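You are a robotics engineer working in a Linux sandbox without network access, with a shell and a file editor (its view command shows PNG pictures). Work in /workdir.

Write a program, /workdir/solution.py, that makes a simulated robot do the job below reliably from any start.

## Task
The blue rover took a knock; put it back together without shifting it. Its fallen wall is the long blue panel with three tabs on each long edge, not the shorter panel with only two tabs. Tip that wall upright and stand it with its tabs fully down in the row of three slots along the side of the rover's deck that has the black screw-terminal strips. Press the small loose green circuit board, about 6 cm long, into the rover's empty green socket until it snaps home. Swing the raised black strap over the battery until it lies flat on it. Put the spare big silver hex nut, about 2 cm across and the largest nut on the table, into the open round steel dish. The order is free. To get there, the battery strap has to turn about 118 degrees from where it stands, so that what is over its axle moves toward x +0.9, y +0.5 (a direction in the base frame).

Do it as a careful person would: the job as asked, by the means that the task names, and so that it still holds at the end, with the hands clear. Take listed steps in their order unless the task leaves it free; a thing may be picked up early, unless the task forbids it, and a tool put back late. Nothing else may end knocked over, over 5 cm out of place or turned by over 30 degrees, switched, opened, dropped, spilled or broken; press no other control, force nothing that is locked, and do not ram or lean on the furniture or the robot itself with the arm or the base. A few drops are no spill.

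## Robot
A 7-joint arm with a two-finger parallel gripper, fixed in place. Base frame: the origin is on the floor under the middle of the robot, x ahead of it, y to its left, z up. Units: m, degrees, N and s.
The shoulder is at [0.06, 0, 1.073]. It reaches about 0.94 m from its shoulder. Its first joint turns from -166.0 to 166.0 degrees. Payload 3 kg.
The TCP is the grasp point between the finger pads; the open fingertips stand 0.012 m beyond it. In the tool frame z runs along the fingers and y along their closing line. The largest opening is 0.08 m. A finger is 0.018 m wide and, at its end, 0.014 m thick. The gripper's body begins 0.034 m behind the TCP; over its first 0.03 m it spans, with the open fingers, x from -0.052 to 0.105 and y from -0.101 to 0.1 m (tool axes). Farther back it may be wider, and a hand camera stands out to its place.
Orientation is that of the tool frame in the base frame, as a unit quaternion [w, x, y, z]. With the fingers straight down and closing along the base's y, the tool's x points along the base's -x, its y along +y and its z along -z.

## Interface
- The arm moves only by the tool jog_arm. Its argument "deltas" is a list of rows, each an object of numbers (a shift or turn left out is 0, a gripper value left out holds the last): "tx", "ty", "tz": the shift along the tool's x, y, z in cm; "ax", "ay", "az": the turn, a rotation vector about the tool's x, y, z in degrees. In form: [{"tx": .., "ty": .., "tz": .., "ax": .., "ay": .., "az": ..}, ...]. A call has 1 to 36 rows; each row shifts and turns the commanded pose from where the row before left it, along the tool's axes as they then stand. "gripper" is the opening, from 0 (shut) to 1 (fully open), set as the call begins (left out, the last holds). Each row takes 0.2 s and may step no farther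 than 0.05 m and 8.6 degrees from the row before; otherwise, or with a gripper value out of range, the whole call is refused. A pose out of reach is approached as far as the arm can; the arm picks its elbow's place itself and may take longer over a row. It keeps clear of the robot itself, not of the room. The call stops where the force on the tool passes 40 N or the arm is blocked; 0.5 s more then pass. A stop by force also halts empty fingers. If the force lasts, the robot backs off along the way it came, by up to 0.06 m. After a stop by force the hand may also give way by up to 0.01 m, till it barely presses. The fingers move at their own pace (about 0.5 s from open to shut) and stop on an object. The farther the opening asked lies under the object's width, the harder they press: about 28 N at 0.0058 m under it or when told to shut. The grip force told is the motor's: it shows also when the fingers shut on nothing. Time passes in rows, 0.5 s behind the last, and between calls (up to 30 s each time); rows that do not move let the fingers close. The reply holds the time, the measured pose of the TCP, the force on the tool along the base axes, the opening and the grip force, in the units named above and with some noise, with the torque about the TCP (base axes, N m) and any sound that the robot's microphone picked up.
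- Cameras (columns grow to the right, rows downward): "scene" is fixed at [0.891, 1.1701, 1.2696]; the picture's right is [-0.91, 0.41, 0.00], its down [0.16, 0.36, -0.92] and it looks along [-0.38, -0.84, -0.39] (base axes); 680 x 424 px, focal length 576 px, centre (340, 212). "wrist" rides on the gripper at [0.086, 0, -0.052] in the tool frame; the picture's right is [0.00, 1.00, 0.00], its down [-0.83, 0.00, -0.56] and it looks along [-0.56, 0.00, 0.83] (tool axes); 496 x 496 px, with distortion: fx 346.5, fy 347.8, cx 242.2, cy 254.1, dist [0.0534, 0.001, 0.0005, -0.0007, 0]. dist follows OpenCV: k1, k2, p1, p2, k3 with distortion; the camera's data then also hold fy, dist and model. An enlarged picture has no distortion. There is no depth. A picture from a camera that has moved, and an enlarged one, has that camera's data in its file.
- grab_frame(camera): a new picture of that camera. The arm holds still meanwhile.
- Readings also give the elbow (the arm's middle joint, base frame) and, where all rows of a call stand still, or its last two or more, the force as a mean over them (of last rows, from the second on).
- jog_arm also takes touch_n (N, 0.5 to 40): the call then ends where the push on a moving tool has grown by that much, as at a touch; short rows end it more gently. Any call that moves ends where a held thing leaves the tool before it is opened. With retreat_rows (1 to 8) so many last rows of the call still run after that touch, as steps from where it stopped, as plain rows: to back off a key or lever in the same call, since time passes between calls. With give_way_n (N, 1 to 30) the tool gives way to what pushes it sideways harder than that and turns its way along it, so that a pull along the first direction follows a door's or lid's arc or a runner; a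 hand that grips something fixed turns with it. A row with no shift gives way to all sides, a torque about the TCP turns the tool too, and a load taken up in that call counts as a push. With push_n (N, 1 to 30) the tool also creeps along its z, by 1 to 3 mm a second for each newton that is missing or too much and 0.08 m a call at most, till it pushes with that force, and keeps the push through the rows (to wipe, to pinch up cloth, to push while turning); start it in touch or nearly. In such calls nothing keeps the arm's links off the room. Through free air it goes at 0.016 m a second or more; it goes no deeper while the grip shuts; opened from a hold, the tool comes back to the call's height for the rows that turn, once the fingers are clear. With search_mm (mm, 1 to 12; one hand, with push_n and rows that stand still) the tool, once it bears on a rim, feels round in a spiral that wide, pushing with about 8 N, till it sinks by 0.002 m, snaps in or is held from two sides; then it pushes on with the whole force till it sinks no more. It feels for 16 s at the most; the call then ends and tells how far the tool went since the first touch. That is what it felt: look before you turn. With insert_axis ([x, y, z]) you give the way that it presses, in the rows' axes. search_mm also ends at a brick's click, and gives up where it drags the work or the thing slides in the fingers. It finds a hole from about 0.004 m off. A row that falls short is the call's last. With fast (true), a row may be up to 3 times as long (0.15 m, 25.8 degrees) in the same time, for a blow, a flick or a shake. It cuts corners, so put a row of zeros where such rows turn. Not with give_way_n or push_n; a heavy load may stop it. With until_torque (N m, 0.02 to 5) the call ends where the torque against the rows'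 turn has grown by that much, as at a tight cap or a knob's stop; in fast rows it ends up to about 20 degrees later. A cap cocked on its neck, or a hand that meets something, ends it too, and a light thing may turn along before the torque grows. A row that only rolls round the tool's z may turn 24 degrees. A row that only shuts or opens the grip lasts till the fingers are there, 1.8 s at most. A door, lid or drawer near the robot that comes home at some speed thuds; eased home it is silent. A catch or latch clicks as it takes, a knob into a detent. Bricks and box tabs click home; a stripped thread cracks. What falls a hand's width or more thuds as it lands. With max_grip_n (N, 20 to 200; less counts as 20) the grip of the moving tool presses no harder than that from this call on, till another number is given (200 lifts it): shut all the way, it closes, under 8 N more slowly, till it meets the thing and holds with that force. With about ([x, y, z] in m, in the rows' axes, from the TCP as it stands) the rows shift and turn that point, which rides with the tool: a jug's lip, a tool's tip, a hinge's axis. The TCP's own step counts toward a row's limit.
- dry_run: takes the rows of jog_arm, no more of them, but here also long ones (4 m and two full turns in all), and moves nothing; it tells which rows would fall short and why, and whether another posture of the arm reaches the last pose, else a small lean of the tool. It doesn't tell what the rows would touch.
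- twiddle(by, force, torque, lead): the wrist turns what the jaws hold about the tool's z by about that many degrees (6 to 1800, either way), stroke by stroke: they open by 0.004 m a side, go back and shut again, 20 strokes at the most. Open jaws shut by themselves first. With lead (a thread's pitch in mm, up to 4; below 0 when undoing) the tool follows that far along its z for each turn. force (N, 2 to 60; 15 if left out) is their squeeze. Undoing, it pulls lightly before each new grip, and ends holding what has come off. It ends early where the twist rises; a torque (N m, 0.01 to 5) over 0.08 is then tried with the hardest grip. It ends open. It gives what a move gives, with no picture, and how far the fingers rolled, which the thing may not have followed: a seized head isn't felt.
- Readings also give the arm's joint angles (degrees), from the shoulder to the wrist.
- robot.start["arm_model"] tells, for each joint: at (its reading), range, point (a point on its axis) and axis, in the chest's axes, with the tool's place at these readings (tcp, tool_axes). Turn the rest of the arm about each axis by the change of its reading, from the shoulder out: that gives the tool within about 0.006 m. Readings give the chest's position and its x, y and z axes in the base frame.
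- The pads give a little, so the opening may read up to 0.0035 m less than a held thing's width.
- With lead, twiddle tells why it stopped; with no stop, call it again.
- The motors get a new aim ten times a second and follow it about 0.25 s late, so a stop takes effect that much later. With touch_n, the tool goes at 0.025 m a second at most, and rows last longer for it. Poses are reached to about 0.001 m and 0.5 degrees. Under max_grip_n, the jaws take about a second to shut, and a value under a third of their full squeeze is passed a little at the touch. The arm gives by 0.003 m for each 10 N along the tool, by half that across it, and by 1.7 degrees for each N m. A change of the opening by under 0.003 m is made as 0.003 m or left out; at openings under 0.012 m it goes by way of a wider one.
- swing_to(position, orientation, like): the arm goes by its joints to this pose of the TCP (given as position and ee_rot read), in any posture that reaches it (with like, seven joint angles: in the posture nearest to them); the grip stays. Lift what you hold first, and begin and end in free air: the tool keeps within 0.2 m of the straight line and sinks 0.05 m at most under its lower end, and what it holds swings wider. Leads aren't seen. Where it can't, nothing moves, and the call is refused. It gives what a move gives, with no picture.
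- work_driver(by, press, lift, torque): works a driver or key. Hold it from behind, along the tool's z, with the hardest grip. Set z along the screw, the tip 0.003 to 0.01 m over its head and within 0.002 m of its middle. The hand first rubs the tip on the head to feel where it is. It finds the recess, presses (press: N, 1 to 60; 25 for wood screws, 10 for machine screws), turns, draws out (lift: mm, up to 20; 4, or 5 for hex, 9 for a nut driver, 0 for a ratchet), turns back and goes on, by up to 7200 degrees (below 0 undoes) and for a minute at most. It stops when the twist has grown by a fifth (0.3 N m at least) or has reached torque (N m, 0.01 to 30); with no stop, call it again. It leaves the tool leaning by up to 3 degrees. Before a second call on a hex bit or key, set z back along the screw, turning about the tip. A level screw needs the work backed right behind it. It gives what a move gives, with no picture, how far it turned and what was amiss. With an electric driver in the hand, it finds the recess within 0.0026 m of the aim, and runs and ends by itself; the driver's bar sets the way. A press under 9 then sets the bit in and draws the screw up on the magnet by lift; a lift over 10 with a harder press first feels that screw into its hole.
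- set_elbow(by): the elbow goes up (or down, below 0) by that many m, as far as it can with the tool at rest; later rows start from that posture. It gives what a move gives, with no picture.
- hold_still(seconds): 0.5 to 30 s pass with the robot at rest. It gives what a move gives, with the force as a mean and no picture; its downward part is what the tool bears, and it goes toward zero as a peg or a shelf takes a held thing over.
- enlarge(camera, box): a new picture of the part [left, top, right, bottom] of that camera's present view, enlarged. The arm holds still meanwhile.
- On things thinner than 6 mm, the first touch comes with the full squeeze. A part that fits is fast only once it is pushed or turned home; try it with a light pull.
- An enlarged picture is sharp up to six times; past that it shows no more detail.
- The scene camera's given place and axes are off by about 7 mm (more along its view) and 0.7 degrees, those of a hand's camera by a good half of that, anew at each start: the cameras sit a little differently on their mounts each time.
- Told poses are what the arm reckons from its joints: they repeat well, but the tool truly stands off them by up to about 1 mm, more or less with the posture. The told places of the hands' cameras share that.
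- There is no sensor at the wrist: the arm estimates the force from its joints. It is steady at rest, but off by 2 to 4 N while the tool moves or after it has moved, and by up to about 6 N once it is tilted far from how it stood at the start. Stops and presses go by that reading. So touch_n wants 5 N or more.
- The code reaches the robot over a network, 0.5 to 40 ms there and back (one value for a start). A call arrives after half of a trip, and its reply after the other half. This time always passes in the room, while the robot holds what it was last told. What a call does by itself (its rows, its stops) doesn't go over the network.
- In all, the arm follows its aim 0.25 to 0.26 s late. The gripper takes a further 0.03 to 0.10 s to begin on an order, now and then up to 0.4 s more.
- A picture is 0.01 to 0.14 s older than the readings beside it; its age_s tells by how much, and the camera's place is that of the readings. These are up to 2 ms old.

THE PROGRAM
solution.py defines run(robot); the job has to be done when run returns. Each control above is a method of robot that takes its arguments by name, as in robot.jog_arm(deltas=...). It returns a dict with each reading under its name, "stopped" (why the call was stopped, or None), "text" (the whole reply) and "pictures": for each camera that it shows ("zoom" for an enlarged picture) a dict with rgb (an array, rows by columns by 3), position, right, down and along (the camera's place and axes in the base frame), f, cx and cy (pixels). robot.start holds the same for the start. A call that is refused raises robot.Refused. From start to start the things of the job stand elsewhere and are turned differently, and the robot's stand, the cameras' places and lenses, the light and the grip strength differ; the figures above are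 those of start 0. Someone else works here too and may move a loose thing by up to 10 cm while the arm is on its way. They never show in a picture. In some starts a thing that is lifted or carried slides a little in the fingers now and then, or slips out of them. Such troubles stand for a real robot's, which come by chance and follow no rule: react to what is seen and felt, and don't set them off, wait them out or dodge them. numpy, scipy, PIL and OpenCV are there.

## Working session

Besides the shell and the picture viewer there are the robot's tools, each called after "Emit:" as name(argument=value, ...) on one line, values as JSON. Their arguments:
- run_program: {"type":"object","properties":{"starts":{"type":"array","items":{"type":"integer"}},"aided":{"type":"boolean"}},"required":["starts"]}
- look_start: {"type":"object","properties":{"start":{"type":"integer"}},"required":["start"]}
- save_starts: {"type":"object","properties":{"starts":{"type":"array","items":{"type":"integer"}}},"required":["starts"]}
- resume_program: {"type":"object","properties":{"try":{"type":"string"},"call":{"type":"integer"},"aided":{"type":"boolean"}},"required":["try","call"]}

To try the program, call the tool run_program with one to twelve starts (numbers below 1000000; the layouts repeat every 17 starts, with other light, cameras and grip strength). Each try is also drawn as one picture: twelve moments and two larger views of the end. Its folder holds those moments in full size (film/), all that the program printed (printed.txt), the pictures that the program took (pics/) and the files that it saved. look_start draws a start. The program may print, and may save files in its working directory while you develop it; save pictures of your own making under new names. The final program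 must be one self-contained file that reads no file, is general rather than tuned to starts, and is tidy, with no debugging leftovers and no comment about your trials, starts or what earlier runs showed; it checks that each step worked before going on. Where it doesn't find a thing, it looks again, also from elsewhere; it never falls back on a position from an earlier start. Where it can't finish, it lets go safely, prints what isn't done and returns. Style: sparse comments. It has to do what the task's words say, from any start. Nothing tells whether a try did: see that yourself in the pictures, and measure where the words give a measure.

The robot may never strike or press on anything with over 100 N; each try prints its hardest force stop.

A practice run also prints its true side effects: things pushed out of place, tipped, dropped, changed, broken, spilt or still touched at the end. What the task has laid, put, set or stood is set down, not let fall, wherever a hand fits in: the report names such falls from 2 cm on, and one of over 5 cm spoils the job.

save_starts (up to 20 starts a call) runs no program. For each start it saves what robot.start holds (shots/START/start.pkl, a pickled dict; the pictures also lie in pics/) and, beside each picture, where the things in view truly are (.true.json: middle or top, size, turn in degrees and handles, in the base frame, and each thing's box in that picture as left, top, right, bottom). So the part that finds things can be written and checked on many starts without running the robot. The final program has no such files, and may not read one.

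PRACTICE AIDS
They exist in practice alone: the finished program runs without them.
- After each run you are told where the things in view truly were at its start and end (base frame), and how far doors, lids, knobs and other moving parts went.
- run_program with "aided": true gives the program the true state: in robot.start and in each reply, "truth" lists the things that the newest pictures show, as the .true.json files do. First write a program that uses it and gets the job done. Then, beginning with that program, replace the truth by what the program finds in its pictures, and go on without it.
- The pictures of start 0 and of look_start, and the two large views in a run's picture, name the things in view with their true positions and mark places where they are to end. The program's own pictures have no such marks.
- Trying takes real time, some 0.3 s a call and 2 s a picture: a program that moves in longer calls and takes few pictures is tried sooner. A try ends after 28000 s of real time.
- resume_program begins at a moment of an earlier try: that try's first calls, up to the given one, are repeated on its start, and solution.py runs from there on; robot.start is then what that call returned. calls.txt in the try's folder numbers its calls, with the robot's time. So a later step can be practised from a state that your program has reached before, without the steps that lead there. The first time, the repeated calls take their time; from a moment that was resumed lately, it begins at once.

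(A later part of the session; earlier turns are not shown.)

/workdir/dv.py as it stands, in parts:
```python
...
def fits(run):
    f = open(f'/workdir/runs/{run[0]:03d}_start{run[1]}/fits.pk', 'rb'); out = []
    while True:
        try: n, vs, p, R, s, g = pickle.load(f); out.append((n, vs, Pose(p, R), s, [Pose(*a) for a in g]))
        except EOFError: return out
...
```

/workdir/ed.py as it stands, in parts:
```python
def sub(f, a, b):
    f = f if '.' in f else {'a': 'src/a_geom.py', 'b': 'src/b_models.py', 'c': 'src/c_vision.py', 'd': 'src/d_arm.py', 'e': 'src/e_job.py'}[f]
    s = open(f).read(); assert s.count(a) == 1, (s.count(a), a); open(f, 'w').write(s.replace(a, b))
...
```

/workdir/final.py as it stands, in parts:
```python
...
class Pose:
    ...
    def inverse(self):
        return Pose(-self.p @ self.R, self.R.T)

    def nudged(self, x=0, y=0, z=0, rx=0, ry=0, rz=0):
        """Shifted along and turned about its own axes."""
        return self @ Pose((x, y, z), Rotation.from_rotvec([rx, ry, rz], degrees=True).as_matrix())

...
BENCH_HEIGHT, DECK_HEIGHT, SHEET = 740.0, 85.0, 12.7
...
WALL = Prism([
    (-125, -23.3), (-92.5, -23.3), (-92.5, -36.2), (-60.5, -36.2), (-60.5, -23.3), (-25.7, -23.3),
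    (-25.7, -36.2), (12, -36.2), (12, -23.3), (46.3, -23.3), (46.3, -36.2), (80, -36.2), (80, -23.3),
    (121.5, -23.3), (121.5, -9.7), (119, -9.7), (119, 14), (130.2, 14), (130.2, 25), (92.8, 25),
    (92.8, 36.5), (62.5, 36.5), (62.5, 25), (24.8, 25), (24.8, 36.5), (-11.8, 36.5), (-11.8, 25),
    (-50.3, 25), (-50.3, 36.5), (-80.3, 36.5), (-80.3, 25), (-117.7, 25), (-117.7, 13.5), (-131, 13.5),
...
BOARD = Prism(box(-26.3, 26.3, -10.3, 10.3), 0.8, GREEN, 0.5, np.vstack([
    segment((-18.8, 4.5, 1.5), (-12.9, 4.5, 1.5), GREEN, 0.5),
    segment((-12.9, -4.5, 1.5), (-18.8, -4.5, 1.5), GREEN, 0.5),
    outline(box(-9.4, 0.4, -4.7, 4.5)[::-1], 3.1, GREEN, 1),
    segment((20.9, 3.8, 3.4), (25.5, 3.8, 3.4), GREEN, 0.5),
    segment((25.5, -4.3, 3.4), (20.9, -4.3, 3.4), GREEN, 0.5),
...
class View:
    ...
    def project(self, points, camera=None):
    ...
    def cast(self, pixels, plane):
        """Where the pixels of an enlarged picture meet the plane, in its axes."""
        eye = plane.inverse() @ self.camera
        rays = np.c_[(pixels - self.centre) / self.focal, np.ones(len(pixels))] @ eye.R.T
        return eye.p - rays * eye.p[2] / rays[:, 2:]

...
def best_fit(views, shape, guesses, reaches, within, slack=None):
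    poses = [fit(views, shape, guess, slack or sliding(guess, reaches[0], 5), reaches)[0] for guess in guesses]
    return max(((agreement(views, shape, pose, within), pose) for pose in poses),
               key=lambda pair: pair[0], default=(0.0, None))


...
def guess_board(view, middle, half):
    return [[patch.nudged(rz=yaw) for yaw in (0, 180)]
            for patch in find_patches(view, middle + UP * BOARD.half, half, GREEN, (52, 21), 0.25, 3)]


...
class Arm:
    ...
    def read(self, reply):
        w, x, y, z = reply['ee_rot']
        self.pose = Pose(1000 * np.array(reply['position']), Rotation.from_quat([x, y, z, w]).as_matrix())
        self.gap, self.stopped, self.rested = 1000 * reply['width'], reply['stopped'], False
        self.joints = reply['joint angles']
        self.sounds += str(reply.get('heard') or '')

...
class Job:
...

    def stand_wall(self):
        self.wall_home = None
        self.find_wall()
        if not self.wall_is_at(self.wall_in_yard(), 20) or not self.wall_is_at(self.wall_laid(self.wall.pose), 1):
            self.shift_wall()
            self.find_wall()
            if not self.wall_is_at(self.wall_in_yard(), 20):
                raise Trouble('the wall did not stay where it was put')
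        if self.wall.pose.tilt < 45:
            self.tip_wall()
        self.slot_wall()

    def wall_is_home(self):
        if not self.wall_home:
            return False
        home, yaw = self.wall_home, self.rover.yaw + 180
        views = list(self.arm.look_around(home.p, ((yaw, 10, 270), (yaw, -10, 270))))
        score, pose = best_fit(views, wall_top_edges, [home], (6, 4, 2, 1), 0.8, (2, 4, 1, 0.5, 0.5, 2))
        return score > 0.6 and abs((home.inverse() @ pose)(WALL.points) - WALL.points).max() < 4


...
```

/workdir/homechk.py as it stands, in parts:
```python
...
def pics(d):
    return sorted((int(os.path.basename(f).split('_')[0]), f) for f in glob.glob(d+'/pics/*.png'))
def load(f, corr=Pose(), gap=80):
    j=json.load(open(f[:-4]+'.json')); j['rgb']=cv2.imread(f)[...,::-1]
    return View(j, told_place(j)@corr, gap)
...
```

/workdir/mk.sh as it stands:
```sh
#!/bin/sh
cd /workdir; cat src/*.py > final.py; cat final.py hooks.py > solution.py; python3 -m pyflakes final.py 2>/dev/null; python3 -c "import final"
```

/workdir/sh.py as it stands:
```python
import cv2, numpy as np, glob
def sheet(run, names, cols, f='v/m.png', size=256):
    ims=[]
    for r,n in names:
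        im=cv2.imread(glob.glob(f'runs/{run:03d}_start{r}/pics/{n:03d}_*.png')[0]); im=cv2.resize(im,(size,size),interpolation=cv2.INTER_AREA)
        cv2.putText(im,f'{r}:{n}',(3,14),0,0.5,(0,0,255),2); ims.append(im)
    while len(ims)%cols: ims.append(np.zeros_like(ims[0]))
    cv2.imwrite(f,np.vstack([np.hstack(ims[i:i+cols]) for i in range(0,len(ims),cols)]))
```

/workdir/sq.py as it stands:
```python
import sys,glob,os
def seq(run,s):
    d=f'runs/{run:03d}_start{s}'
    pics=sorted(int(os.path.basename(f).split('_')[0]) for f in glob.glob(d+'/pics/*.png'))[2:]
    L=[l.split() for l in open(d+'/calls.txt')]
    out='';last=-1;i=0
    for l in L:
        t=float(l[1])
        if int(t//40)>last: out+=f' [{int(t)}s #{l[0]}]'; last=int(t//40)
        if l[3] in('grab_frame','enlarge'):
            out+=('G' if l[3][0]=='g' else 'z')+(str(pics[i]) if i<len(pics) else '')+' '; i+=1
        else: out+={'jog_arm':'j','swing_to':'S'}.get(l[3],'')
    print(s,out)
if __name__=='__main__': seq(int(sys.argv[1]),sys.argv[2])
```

```bash
cd /workdir && python3 - <<'EOF'
from homechk import *
import pickle
np.set_printoptions(precision=2,suppress=True,linewidth=200)
d='runs/053_start105'
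h=open(d+'/fits.pk','rb'); F=[]
while True:
    try: F.append(pickle.load(h))
    except EOFError: break
home=Pose(*[r for r in F if r[0]=='top'][0][5][0])
offs=[]
for k,n in ((47,233),(48,237)):
    v=pickle.load(open(f'{d}/v{k:03d}.pkl','rb'))
    offs.append(load(f'{d}/pics/{n:03d}_wrist.png').camera.inverse()@Pose(*v['camera']))
    print(load(f'{d}/pics/{n:03d}_wrist.png').camera.p, Pose(*v['camera']).p, offs[-1].p, offs[-1].twist)
rng=np.random.default_rng(1)
for i in range(8):
    views=[load(f'runs/052_start105/pics/{n}_wrist.png',o.nudged(*rng.normal(0,.3,3)*(i>0))) for n,o in zip((267,271),offs)]
    score,pose=best_fit(views, wall_top_edges,[home],(6,4,2,1),0.8,(2,4,1,0.5,0.5,2))
    off=home.inverse()@pose
    print(score,abs(off(WALL.points)-WALL.points).max(0),off.p,off.twist)
for v in views: print(v.camera((0,0,270)))
ims=[]
for v in views:
    im=cv2.resize(np.uint8(v.rgb[150:330,30:470,::-1]),None,fx=3,fy=3,interpolation=cv2.INTER_CUBIC)
    for p,c in ((pose,(0,255,0)),):
        e=WALL(p.inverse()(v.camera.p))
        for q in v.project(p(e[:,:3])): cv2.circle(im,tuple(np.int32((q+0.5-(30,150))*3)),1,c,-1)
    ims.append(im)
cv2.imwrite('v/m.png',np.vstack(ims))
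EOF
```

```text
[ 608.1  262.5 1092.7] [ 604.95  264.22 1093.05] [-3.07  1.85  0.41] [ 0.12  0.31 -0.07]
[ 676.4  299.8 1041.3] [ 672.93  300.93 1042.25] [-2.71  2.41  1.02] [ 0.11  0.43 -0.06]
0.7956656346749226 [0.28 2.78 1.72] [-0.12  2.3  -1.24] [ 0.02  0.21 -0.21]
0.7863777089783281 [0.22 2.52 1.63] [-0.08  2.1  -1.05] [ 0.18  0.24 -0.17]
0.7739938080495357 [0.15 2.92 1.98] [-0.01  2.5  -1.45] [ 0.09  0.23 -0.18]
0.7585139318885449 [0.63 3.91 2.07] [-0.41  3.17 -1.65] [-0.27  0.13 -0.31]
0.7337461300309598 [0.77 4.1  2.79] [-0.56  3.38 -2.35] [-0.24  0.15 -0.3 ]
0.7639751552795031 [0.52 3.95 2.24] [ 0.29  3.12 -1.86] [-0.34  0.1  -0.35]
0.7708978328173375 [0.26 2.79 2.33] [-0.11  2.34 -1.82] [-0.02  0.22 -0.2 ]
0.7739938080495357 [0.29 3.32 2.21] [-0.12  2.76 -1.72] [-0.15  0.19 -0.24]
[511.59 205.99 845.93]
[511.68 203.22 848.01]
```

View /workdir/v/m.png

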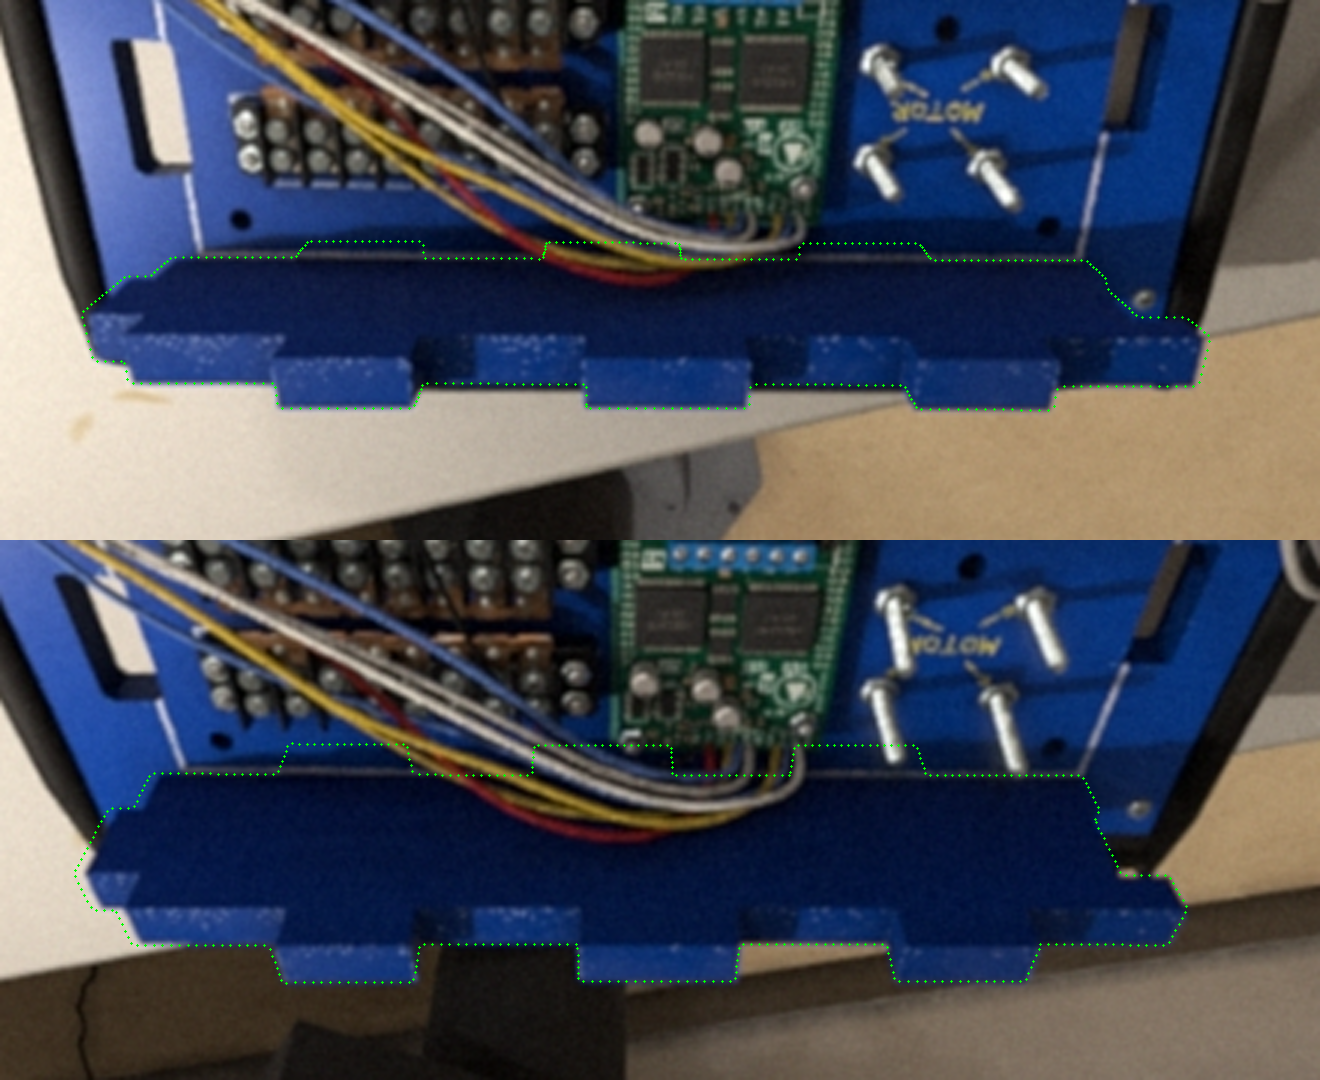

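```bash
cd /workdir && cat ed.py | head -20; python3 - <<'EOF'
p='src/e_job.py'; s=open(p).read()
a="""    def stand_wall(self):
        self.wall_home = None
"""
assert a in s; s=s.replace(a,"    def stand_wall(self):\n")
a="- WALL.points).max() < 4\n"
assert s.count(a)==1; s=s.replace(a,"- WALL.points).max() < SHEET / 2\n")
open(p,'w').write(s)
EOF
./mk.sh; diff old/final_v8.py final.py; awk 'length>120' final.py | wc -l
```

```text
def sub(f, a, b):
    f = f if '.' in f else {'a': 'src/a_geom.py', 'b': 'src/b_models.py', 'c': 'src/c_vision.py', 'd': 'src/d_arm.py', 'e': 'src/e_job.py'}[f]
    s = open(f).read(); assert s.count(a) == 1, (s.count(a), a); open(f, 'w').write(s.replace(a, b))
def between(f, a, b, new):
    f = f if '.' in f else {'a': 'src/a_geom.py', 'b': 'src/b_models.py', 'c': 'src/c_vision.py', 'd': 'src/d_arm.py', 'e': 'src/e_job.py'}[f]
    s = open(f).read(); i = s.index(a); j = s.index(b, i) if b else len(s); open(f, 'w').write(s[:i] + new + s[j:])
1270d1269
<         self.wall_home = None
1287c1286
<         return score > 0.6 and abs((home.inverse() @ pose)(WALL.points) - WALL.points).max() < 4
---
>         return score > 0.6 and abs((home.inverse() @ pose)(WALL.points) - WALL.points).max() < SHEET / 2
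0
```

```bash
cd /workdir && for s in 100 102 103 107 111; do python3 sq.py 052 $s | fold -w 240; done
```

```text
100  [0s #1]G1 jjG7 jG11 jG16 jG21 jG25 jG30 jj [40s #30]jjjjjG45 jSG51 z52 z53 jSG59 z60 z61 jz66  [81s #56]jjjz74 jjjjjjjjjG91 z92 z93 jG97 z98 z99 z100  [121s #86]jG105 z106 z107 jz112 jjjz120 jjjj [160s #108]G130 z131 z132 jjG138 z139 j
jG146 z147 z148 z149 jG153 z154 z155 z156 jG161 z162  [200s #141]jjz169 jjjjjjjjjG184 z185 jz189 jz193 j [240s #169]z198 jjjjjjjjjG214 z215 jG219 z220 jG224 z225 jG229  [283s #200]jjjjjjjjG242 z243 z244 jG249  [320s #218]jjG254 G255 jG258 j
G261 jG265 jG268 jjjjjjjjjjj [360s #252]jjjjjjjjjjjjjjjjjjjG309 jG313 jG317  [400s #283]jG322 z323 z324 jG328 jG332 
102  [0s #1]G1 jjG7 jG11 jG16 jG21 jG25 jG30 jj [41s #30]jjjjjG45 jG50 z51 z52 jjG58 z59 jz64  [85s #54]jjjz72 jjjjG81 z82 z83 jG87 z88 jG93 z94 jz100  [126s #84]jjjjjjjjG113 z114 jG118 z119 jz123 jz128 jz132 z133 jz139  [161s #119]jjjjjjjj
jjjjjG163 z164 jz168 jz173 jz177  [200s #153]jjjjjjjjG191 z192 jjG198 jjj [240s #174]jjjjjG211 z212 z213 jG218 jjG223 G224  [280s #194]jG228 jG231 jG234 jG237 jjjjjjjjjjjj [321s #225]jjG262 jG266 jG271 jjG276 z277 z278 jjG284 jG288 
103  [0s #1]G1 jjG7 jG11 jG16 jG21 jG25 jG30 jj [41s #30]jjjjjG45 jG50 z51 z52 jjG58 z59 jz64 j [80s #55]jjG71 z72 z73 jG77 z78 jz83 jjjz90 jjj [123s #81]jG99 z100 z101 jG105 z106 jG111 z112 jz117 jjjjjjjjG130 z131  [161s #114]jG135 z136 jz
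141 jz145 jz149 z150 jz156 jjjjjjjjG169 z170  [201s #149]jG174 z175 jz180 jz184 jz188 jjjjjjjG200 z201 jG206 z207 jz211 jz215  [241s #191]jz219 jjjjjjjG233 z234 jG238 z239 jz243 jz247 jz251 j [286s #228]jjjjjjjjG268 z269 jG274 z275 jz279 jz
283  [320s #254]jz287 z288 jz293 jjjjjjjjjjjj [360s #280]G314 z315 jz319 jz323 jz327 jjjjjjjjjG342 z343 jG347 z348 jG353 z354  [402s #321]jjG359 jjjjjjjjG371 z372 z373  [443s #340]jG379 jjG383 G384 jG387 jG390 jG394 jG397 jjjj [480s #367]jj
jjjjjjG418 jG422 jG426 jjG431 z432 z433  [520s #395]jjG439 jG443 
107  [0s #1]G1 jjG7 jG11 jG16 jG21 jG25 jG30 jj [40s #30]jjjjjG45 jSG51 z52 z53 jjG59 z60 jz65  [86s #55]jjjz73 jjjjG82 z83 z84 jG89 z90 jG94 z95 z96  [120s #83]jz102 jjjjjjjjG115 z116 jG121 z122 jz126 jz130 jz135 j [166s #117]jjjjjjjjG150 
z151 jG156 z157 jz161 jz165 jz169 z170  [203s #149]jz176 jjjjjjjjjG191 z192 jz196 jz200 jz205  [243s #178]jjjjjjjjjjjG224 z225 jG229 z230 jG235 z236 jjG241  [287s #212]jjjjjjjjSG255 z256 jjG261  [325s #230]jjjjjjjSG274 z275 jjG280  [363s #2
47]jjjjjjjjG293 z294 z295 jG300  [400s #265]jjG304 G305 jG309 jG312 jG315 jG318 jjjjjjjjjj [441s #298]jjjjSG344 jG348 jG352 jjG357 z358 z359  [481s #322]jjG365 jG369 
111  [0s #1]G1 jjG7 jG11 jG16 jG21 jG25 jG30 jj [41s #30]jjjjjG45 jG50 z51 z52 jjG58 z59 jz64 j [80s #55]jjG71 z72 z73 jG77 z78 jz83 jjjz91 jjj [122s #81]jG100 z101 z102 jG106 z107 jG112 z113 jz118 jjjjjjjjG131 z132  [160s #114]jG136 z137 j
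z142 jz146 jz150 z151 jz157 jjjjjjjj [200s #146]jG172 z173 jz177 jz182 jz186 jjjjjjjjG199 z200 jjG206  [246s #180]jjjjjjjjG219 z220 z221 jG226  [284s #198]jjG231 G232 jG235 jG238 jG242 jG245 jjjjjjj [320s #226]jjjjSG266 jG270 jG274 jjG279 z
280 z281  [360s #250]jjG287 jG291 
```

```bash
cd /workdir && python3 -c "
from sh import sheet
sheet(52,[(103,n) for n in (117,131,136,156,170,175,188,201,207,219,234,239,251,269,275,293,315,319,327,343)]+[(107,n) for n in (102,116,122,135,151,157,176,192,196,236,241,255,256,261,274,275,280,293,300,304)],8,size=200)"
```

```text
(no output)
```

View /workdir/v/m.png

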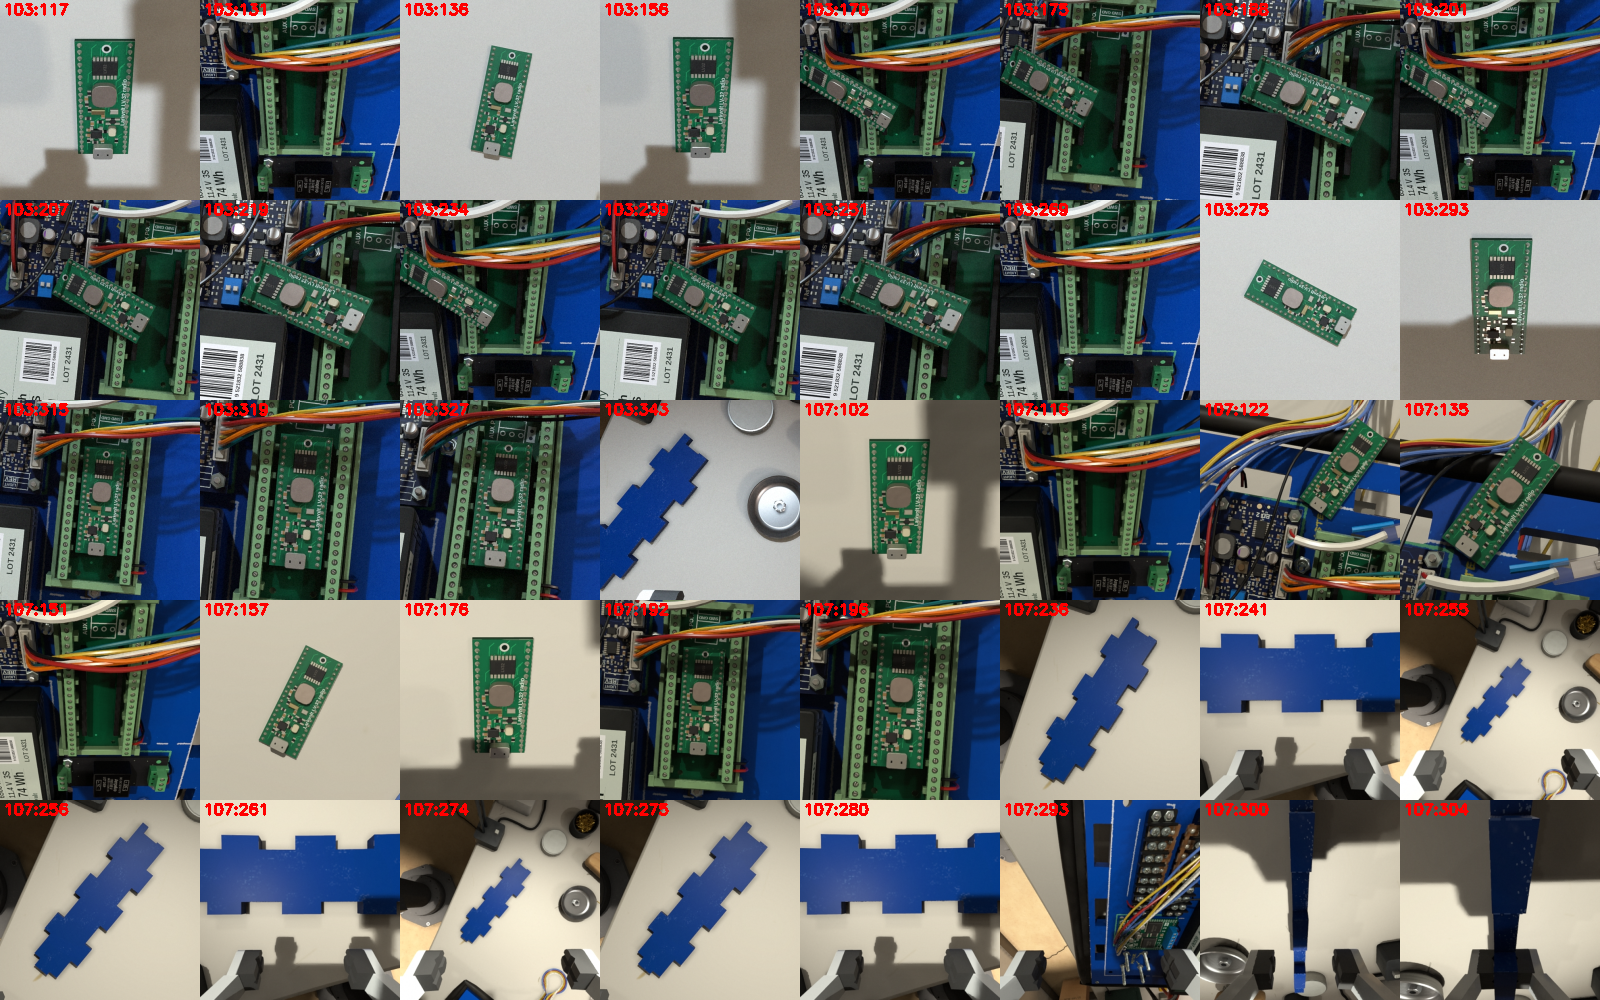

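```bash
cd /workdir && cat > drops.py <<'EOF'
import sys,glob,os,json,numpy as np
from homechk import *
np.set_printoptions(precision=1,suppress=True,linewidth=200)
def calls(d):
    P=[p for p in pics(d)][2:]; i=0; out=[]
    for l in open(d+'/calls.txt'):
        l=l.split(); f=None
        if l[3] in ('grab_frame','enlarge'): f=P[i]; i+=1
        out.append((int(l[0]),float(l[1]),l[3],f))
    return out
for d,n,m in (('101',None,None),('102',100,139),('103',117,156),('103',156,None),('107',102,None),('111',118,157),('111',157,None)):
    d='runs/052_start'+d
    if n is None: continue
    C=calls(d); k=[i for i,c in enumerate(C) if c[3] and c[3][0]==n][0]
    print(d,n,' '.join(f'{c[2][0]}{c[1]-b[1]:.1f}' for b,c in zip(C[k:k+14],C[k+1:k+15])))
    for x in (n,m):
        if x:
            v=load(f'{d}/pics/{x:03d}_zoom.png',gap=None)
            spot=v.cast(np.array([v.centre*0+v.size/2]),Pose((0,0,741)))[0]+(0,0,740)
            g=guess_board(v,spot,40)[0]
            s,p=best_fit([v],BOARD,g,(4,2.5,1.5,.7),.35); print('   ',round(s,2),p.p,round(p.yaw,1))
EOF
python3 drops.py
```

```text
runs/052_start102 100 j7.7 j1.9 j0.9 j0.9 j0.7 j0.9 j1.4 d0.0 j2.9 h1.0 g0.0 e0.0 d0.1 j2.3
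    0.56 [447.  547.5 740.8] 135.8
    0.57 [447.4 547.7 740.8] 137.1
runs/052_start103 117 j7.8 j2.0 j0.9 j2.3 j0.7 j1.3 j1.3 d0.0 j2.6 h1.0 g0.0 e0.0 d0.1 j2.3
    0.89 [448.  543.9 740.8] -45.4
    0.88 [448.1 543.2 740.8] -46.5
runs/052_start103 156 j8.5 j1.8 j0.9 j6.0 j0.7 j1.0 j1.5 d0.0 j1.7 h1.0 g0.1 e0.0 d0.1 j2.3
    0.88 [448.1 543.2 740.8] -46.5
runs/052_start107 102 j7.7 j2.0 j0.9 j4.9 j0.7 j1.2 j1.3 d0.1 j1.7 h1.0 g0.0 e0.0 d0.1 j2.3
    0.53 [410.6 513.8 740.8] -44.8
runs/052_start111 118 j7.7 j1.6 j1.0 j3.1 j0.8 j0.9 j1.3 d0.1 j2.5 h1.0 g0.1 e0.0 d0.1 j2.3
    0.89 [410.1 508.6 740.8] -45.2
    0.89 [442.9 488.  740.8] -44.9
runs/052_start111 157 j7.7 j1.8 j0.9 j6.2 j0.7 h1.0 j1.9 j1.0 j1.1 d0.0 j2.6 h1.0 g0.0 e0.1
    0.89 [442.9 488.  740.8] -44.9
```

```bash
cd /workdir && ./mk.sh && cp final.py solution.py && cp final.py old/final_v9.py && rm -rf old/src_v9 && cp -r src old/src_v9 && grep -c -i -E "debug|truth|imwrite|open\(|pickle|hook" solution.py
```

```text
0
```

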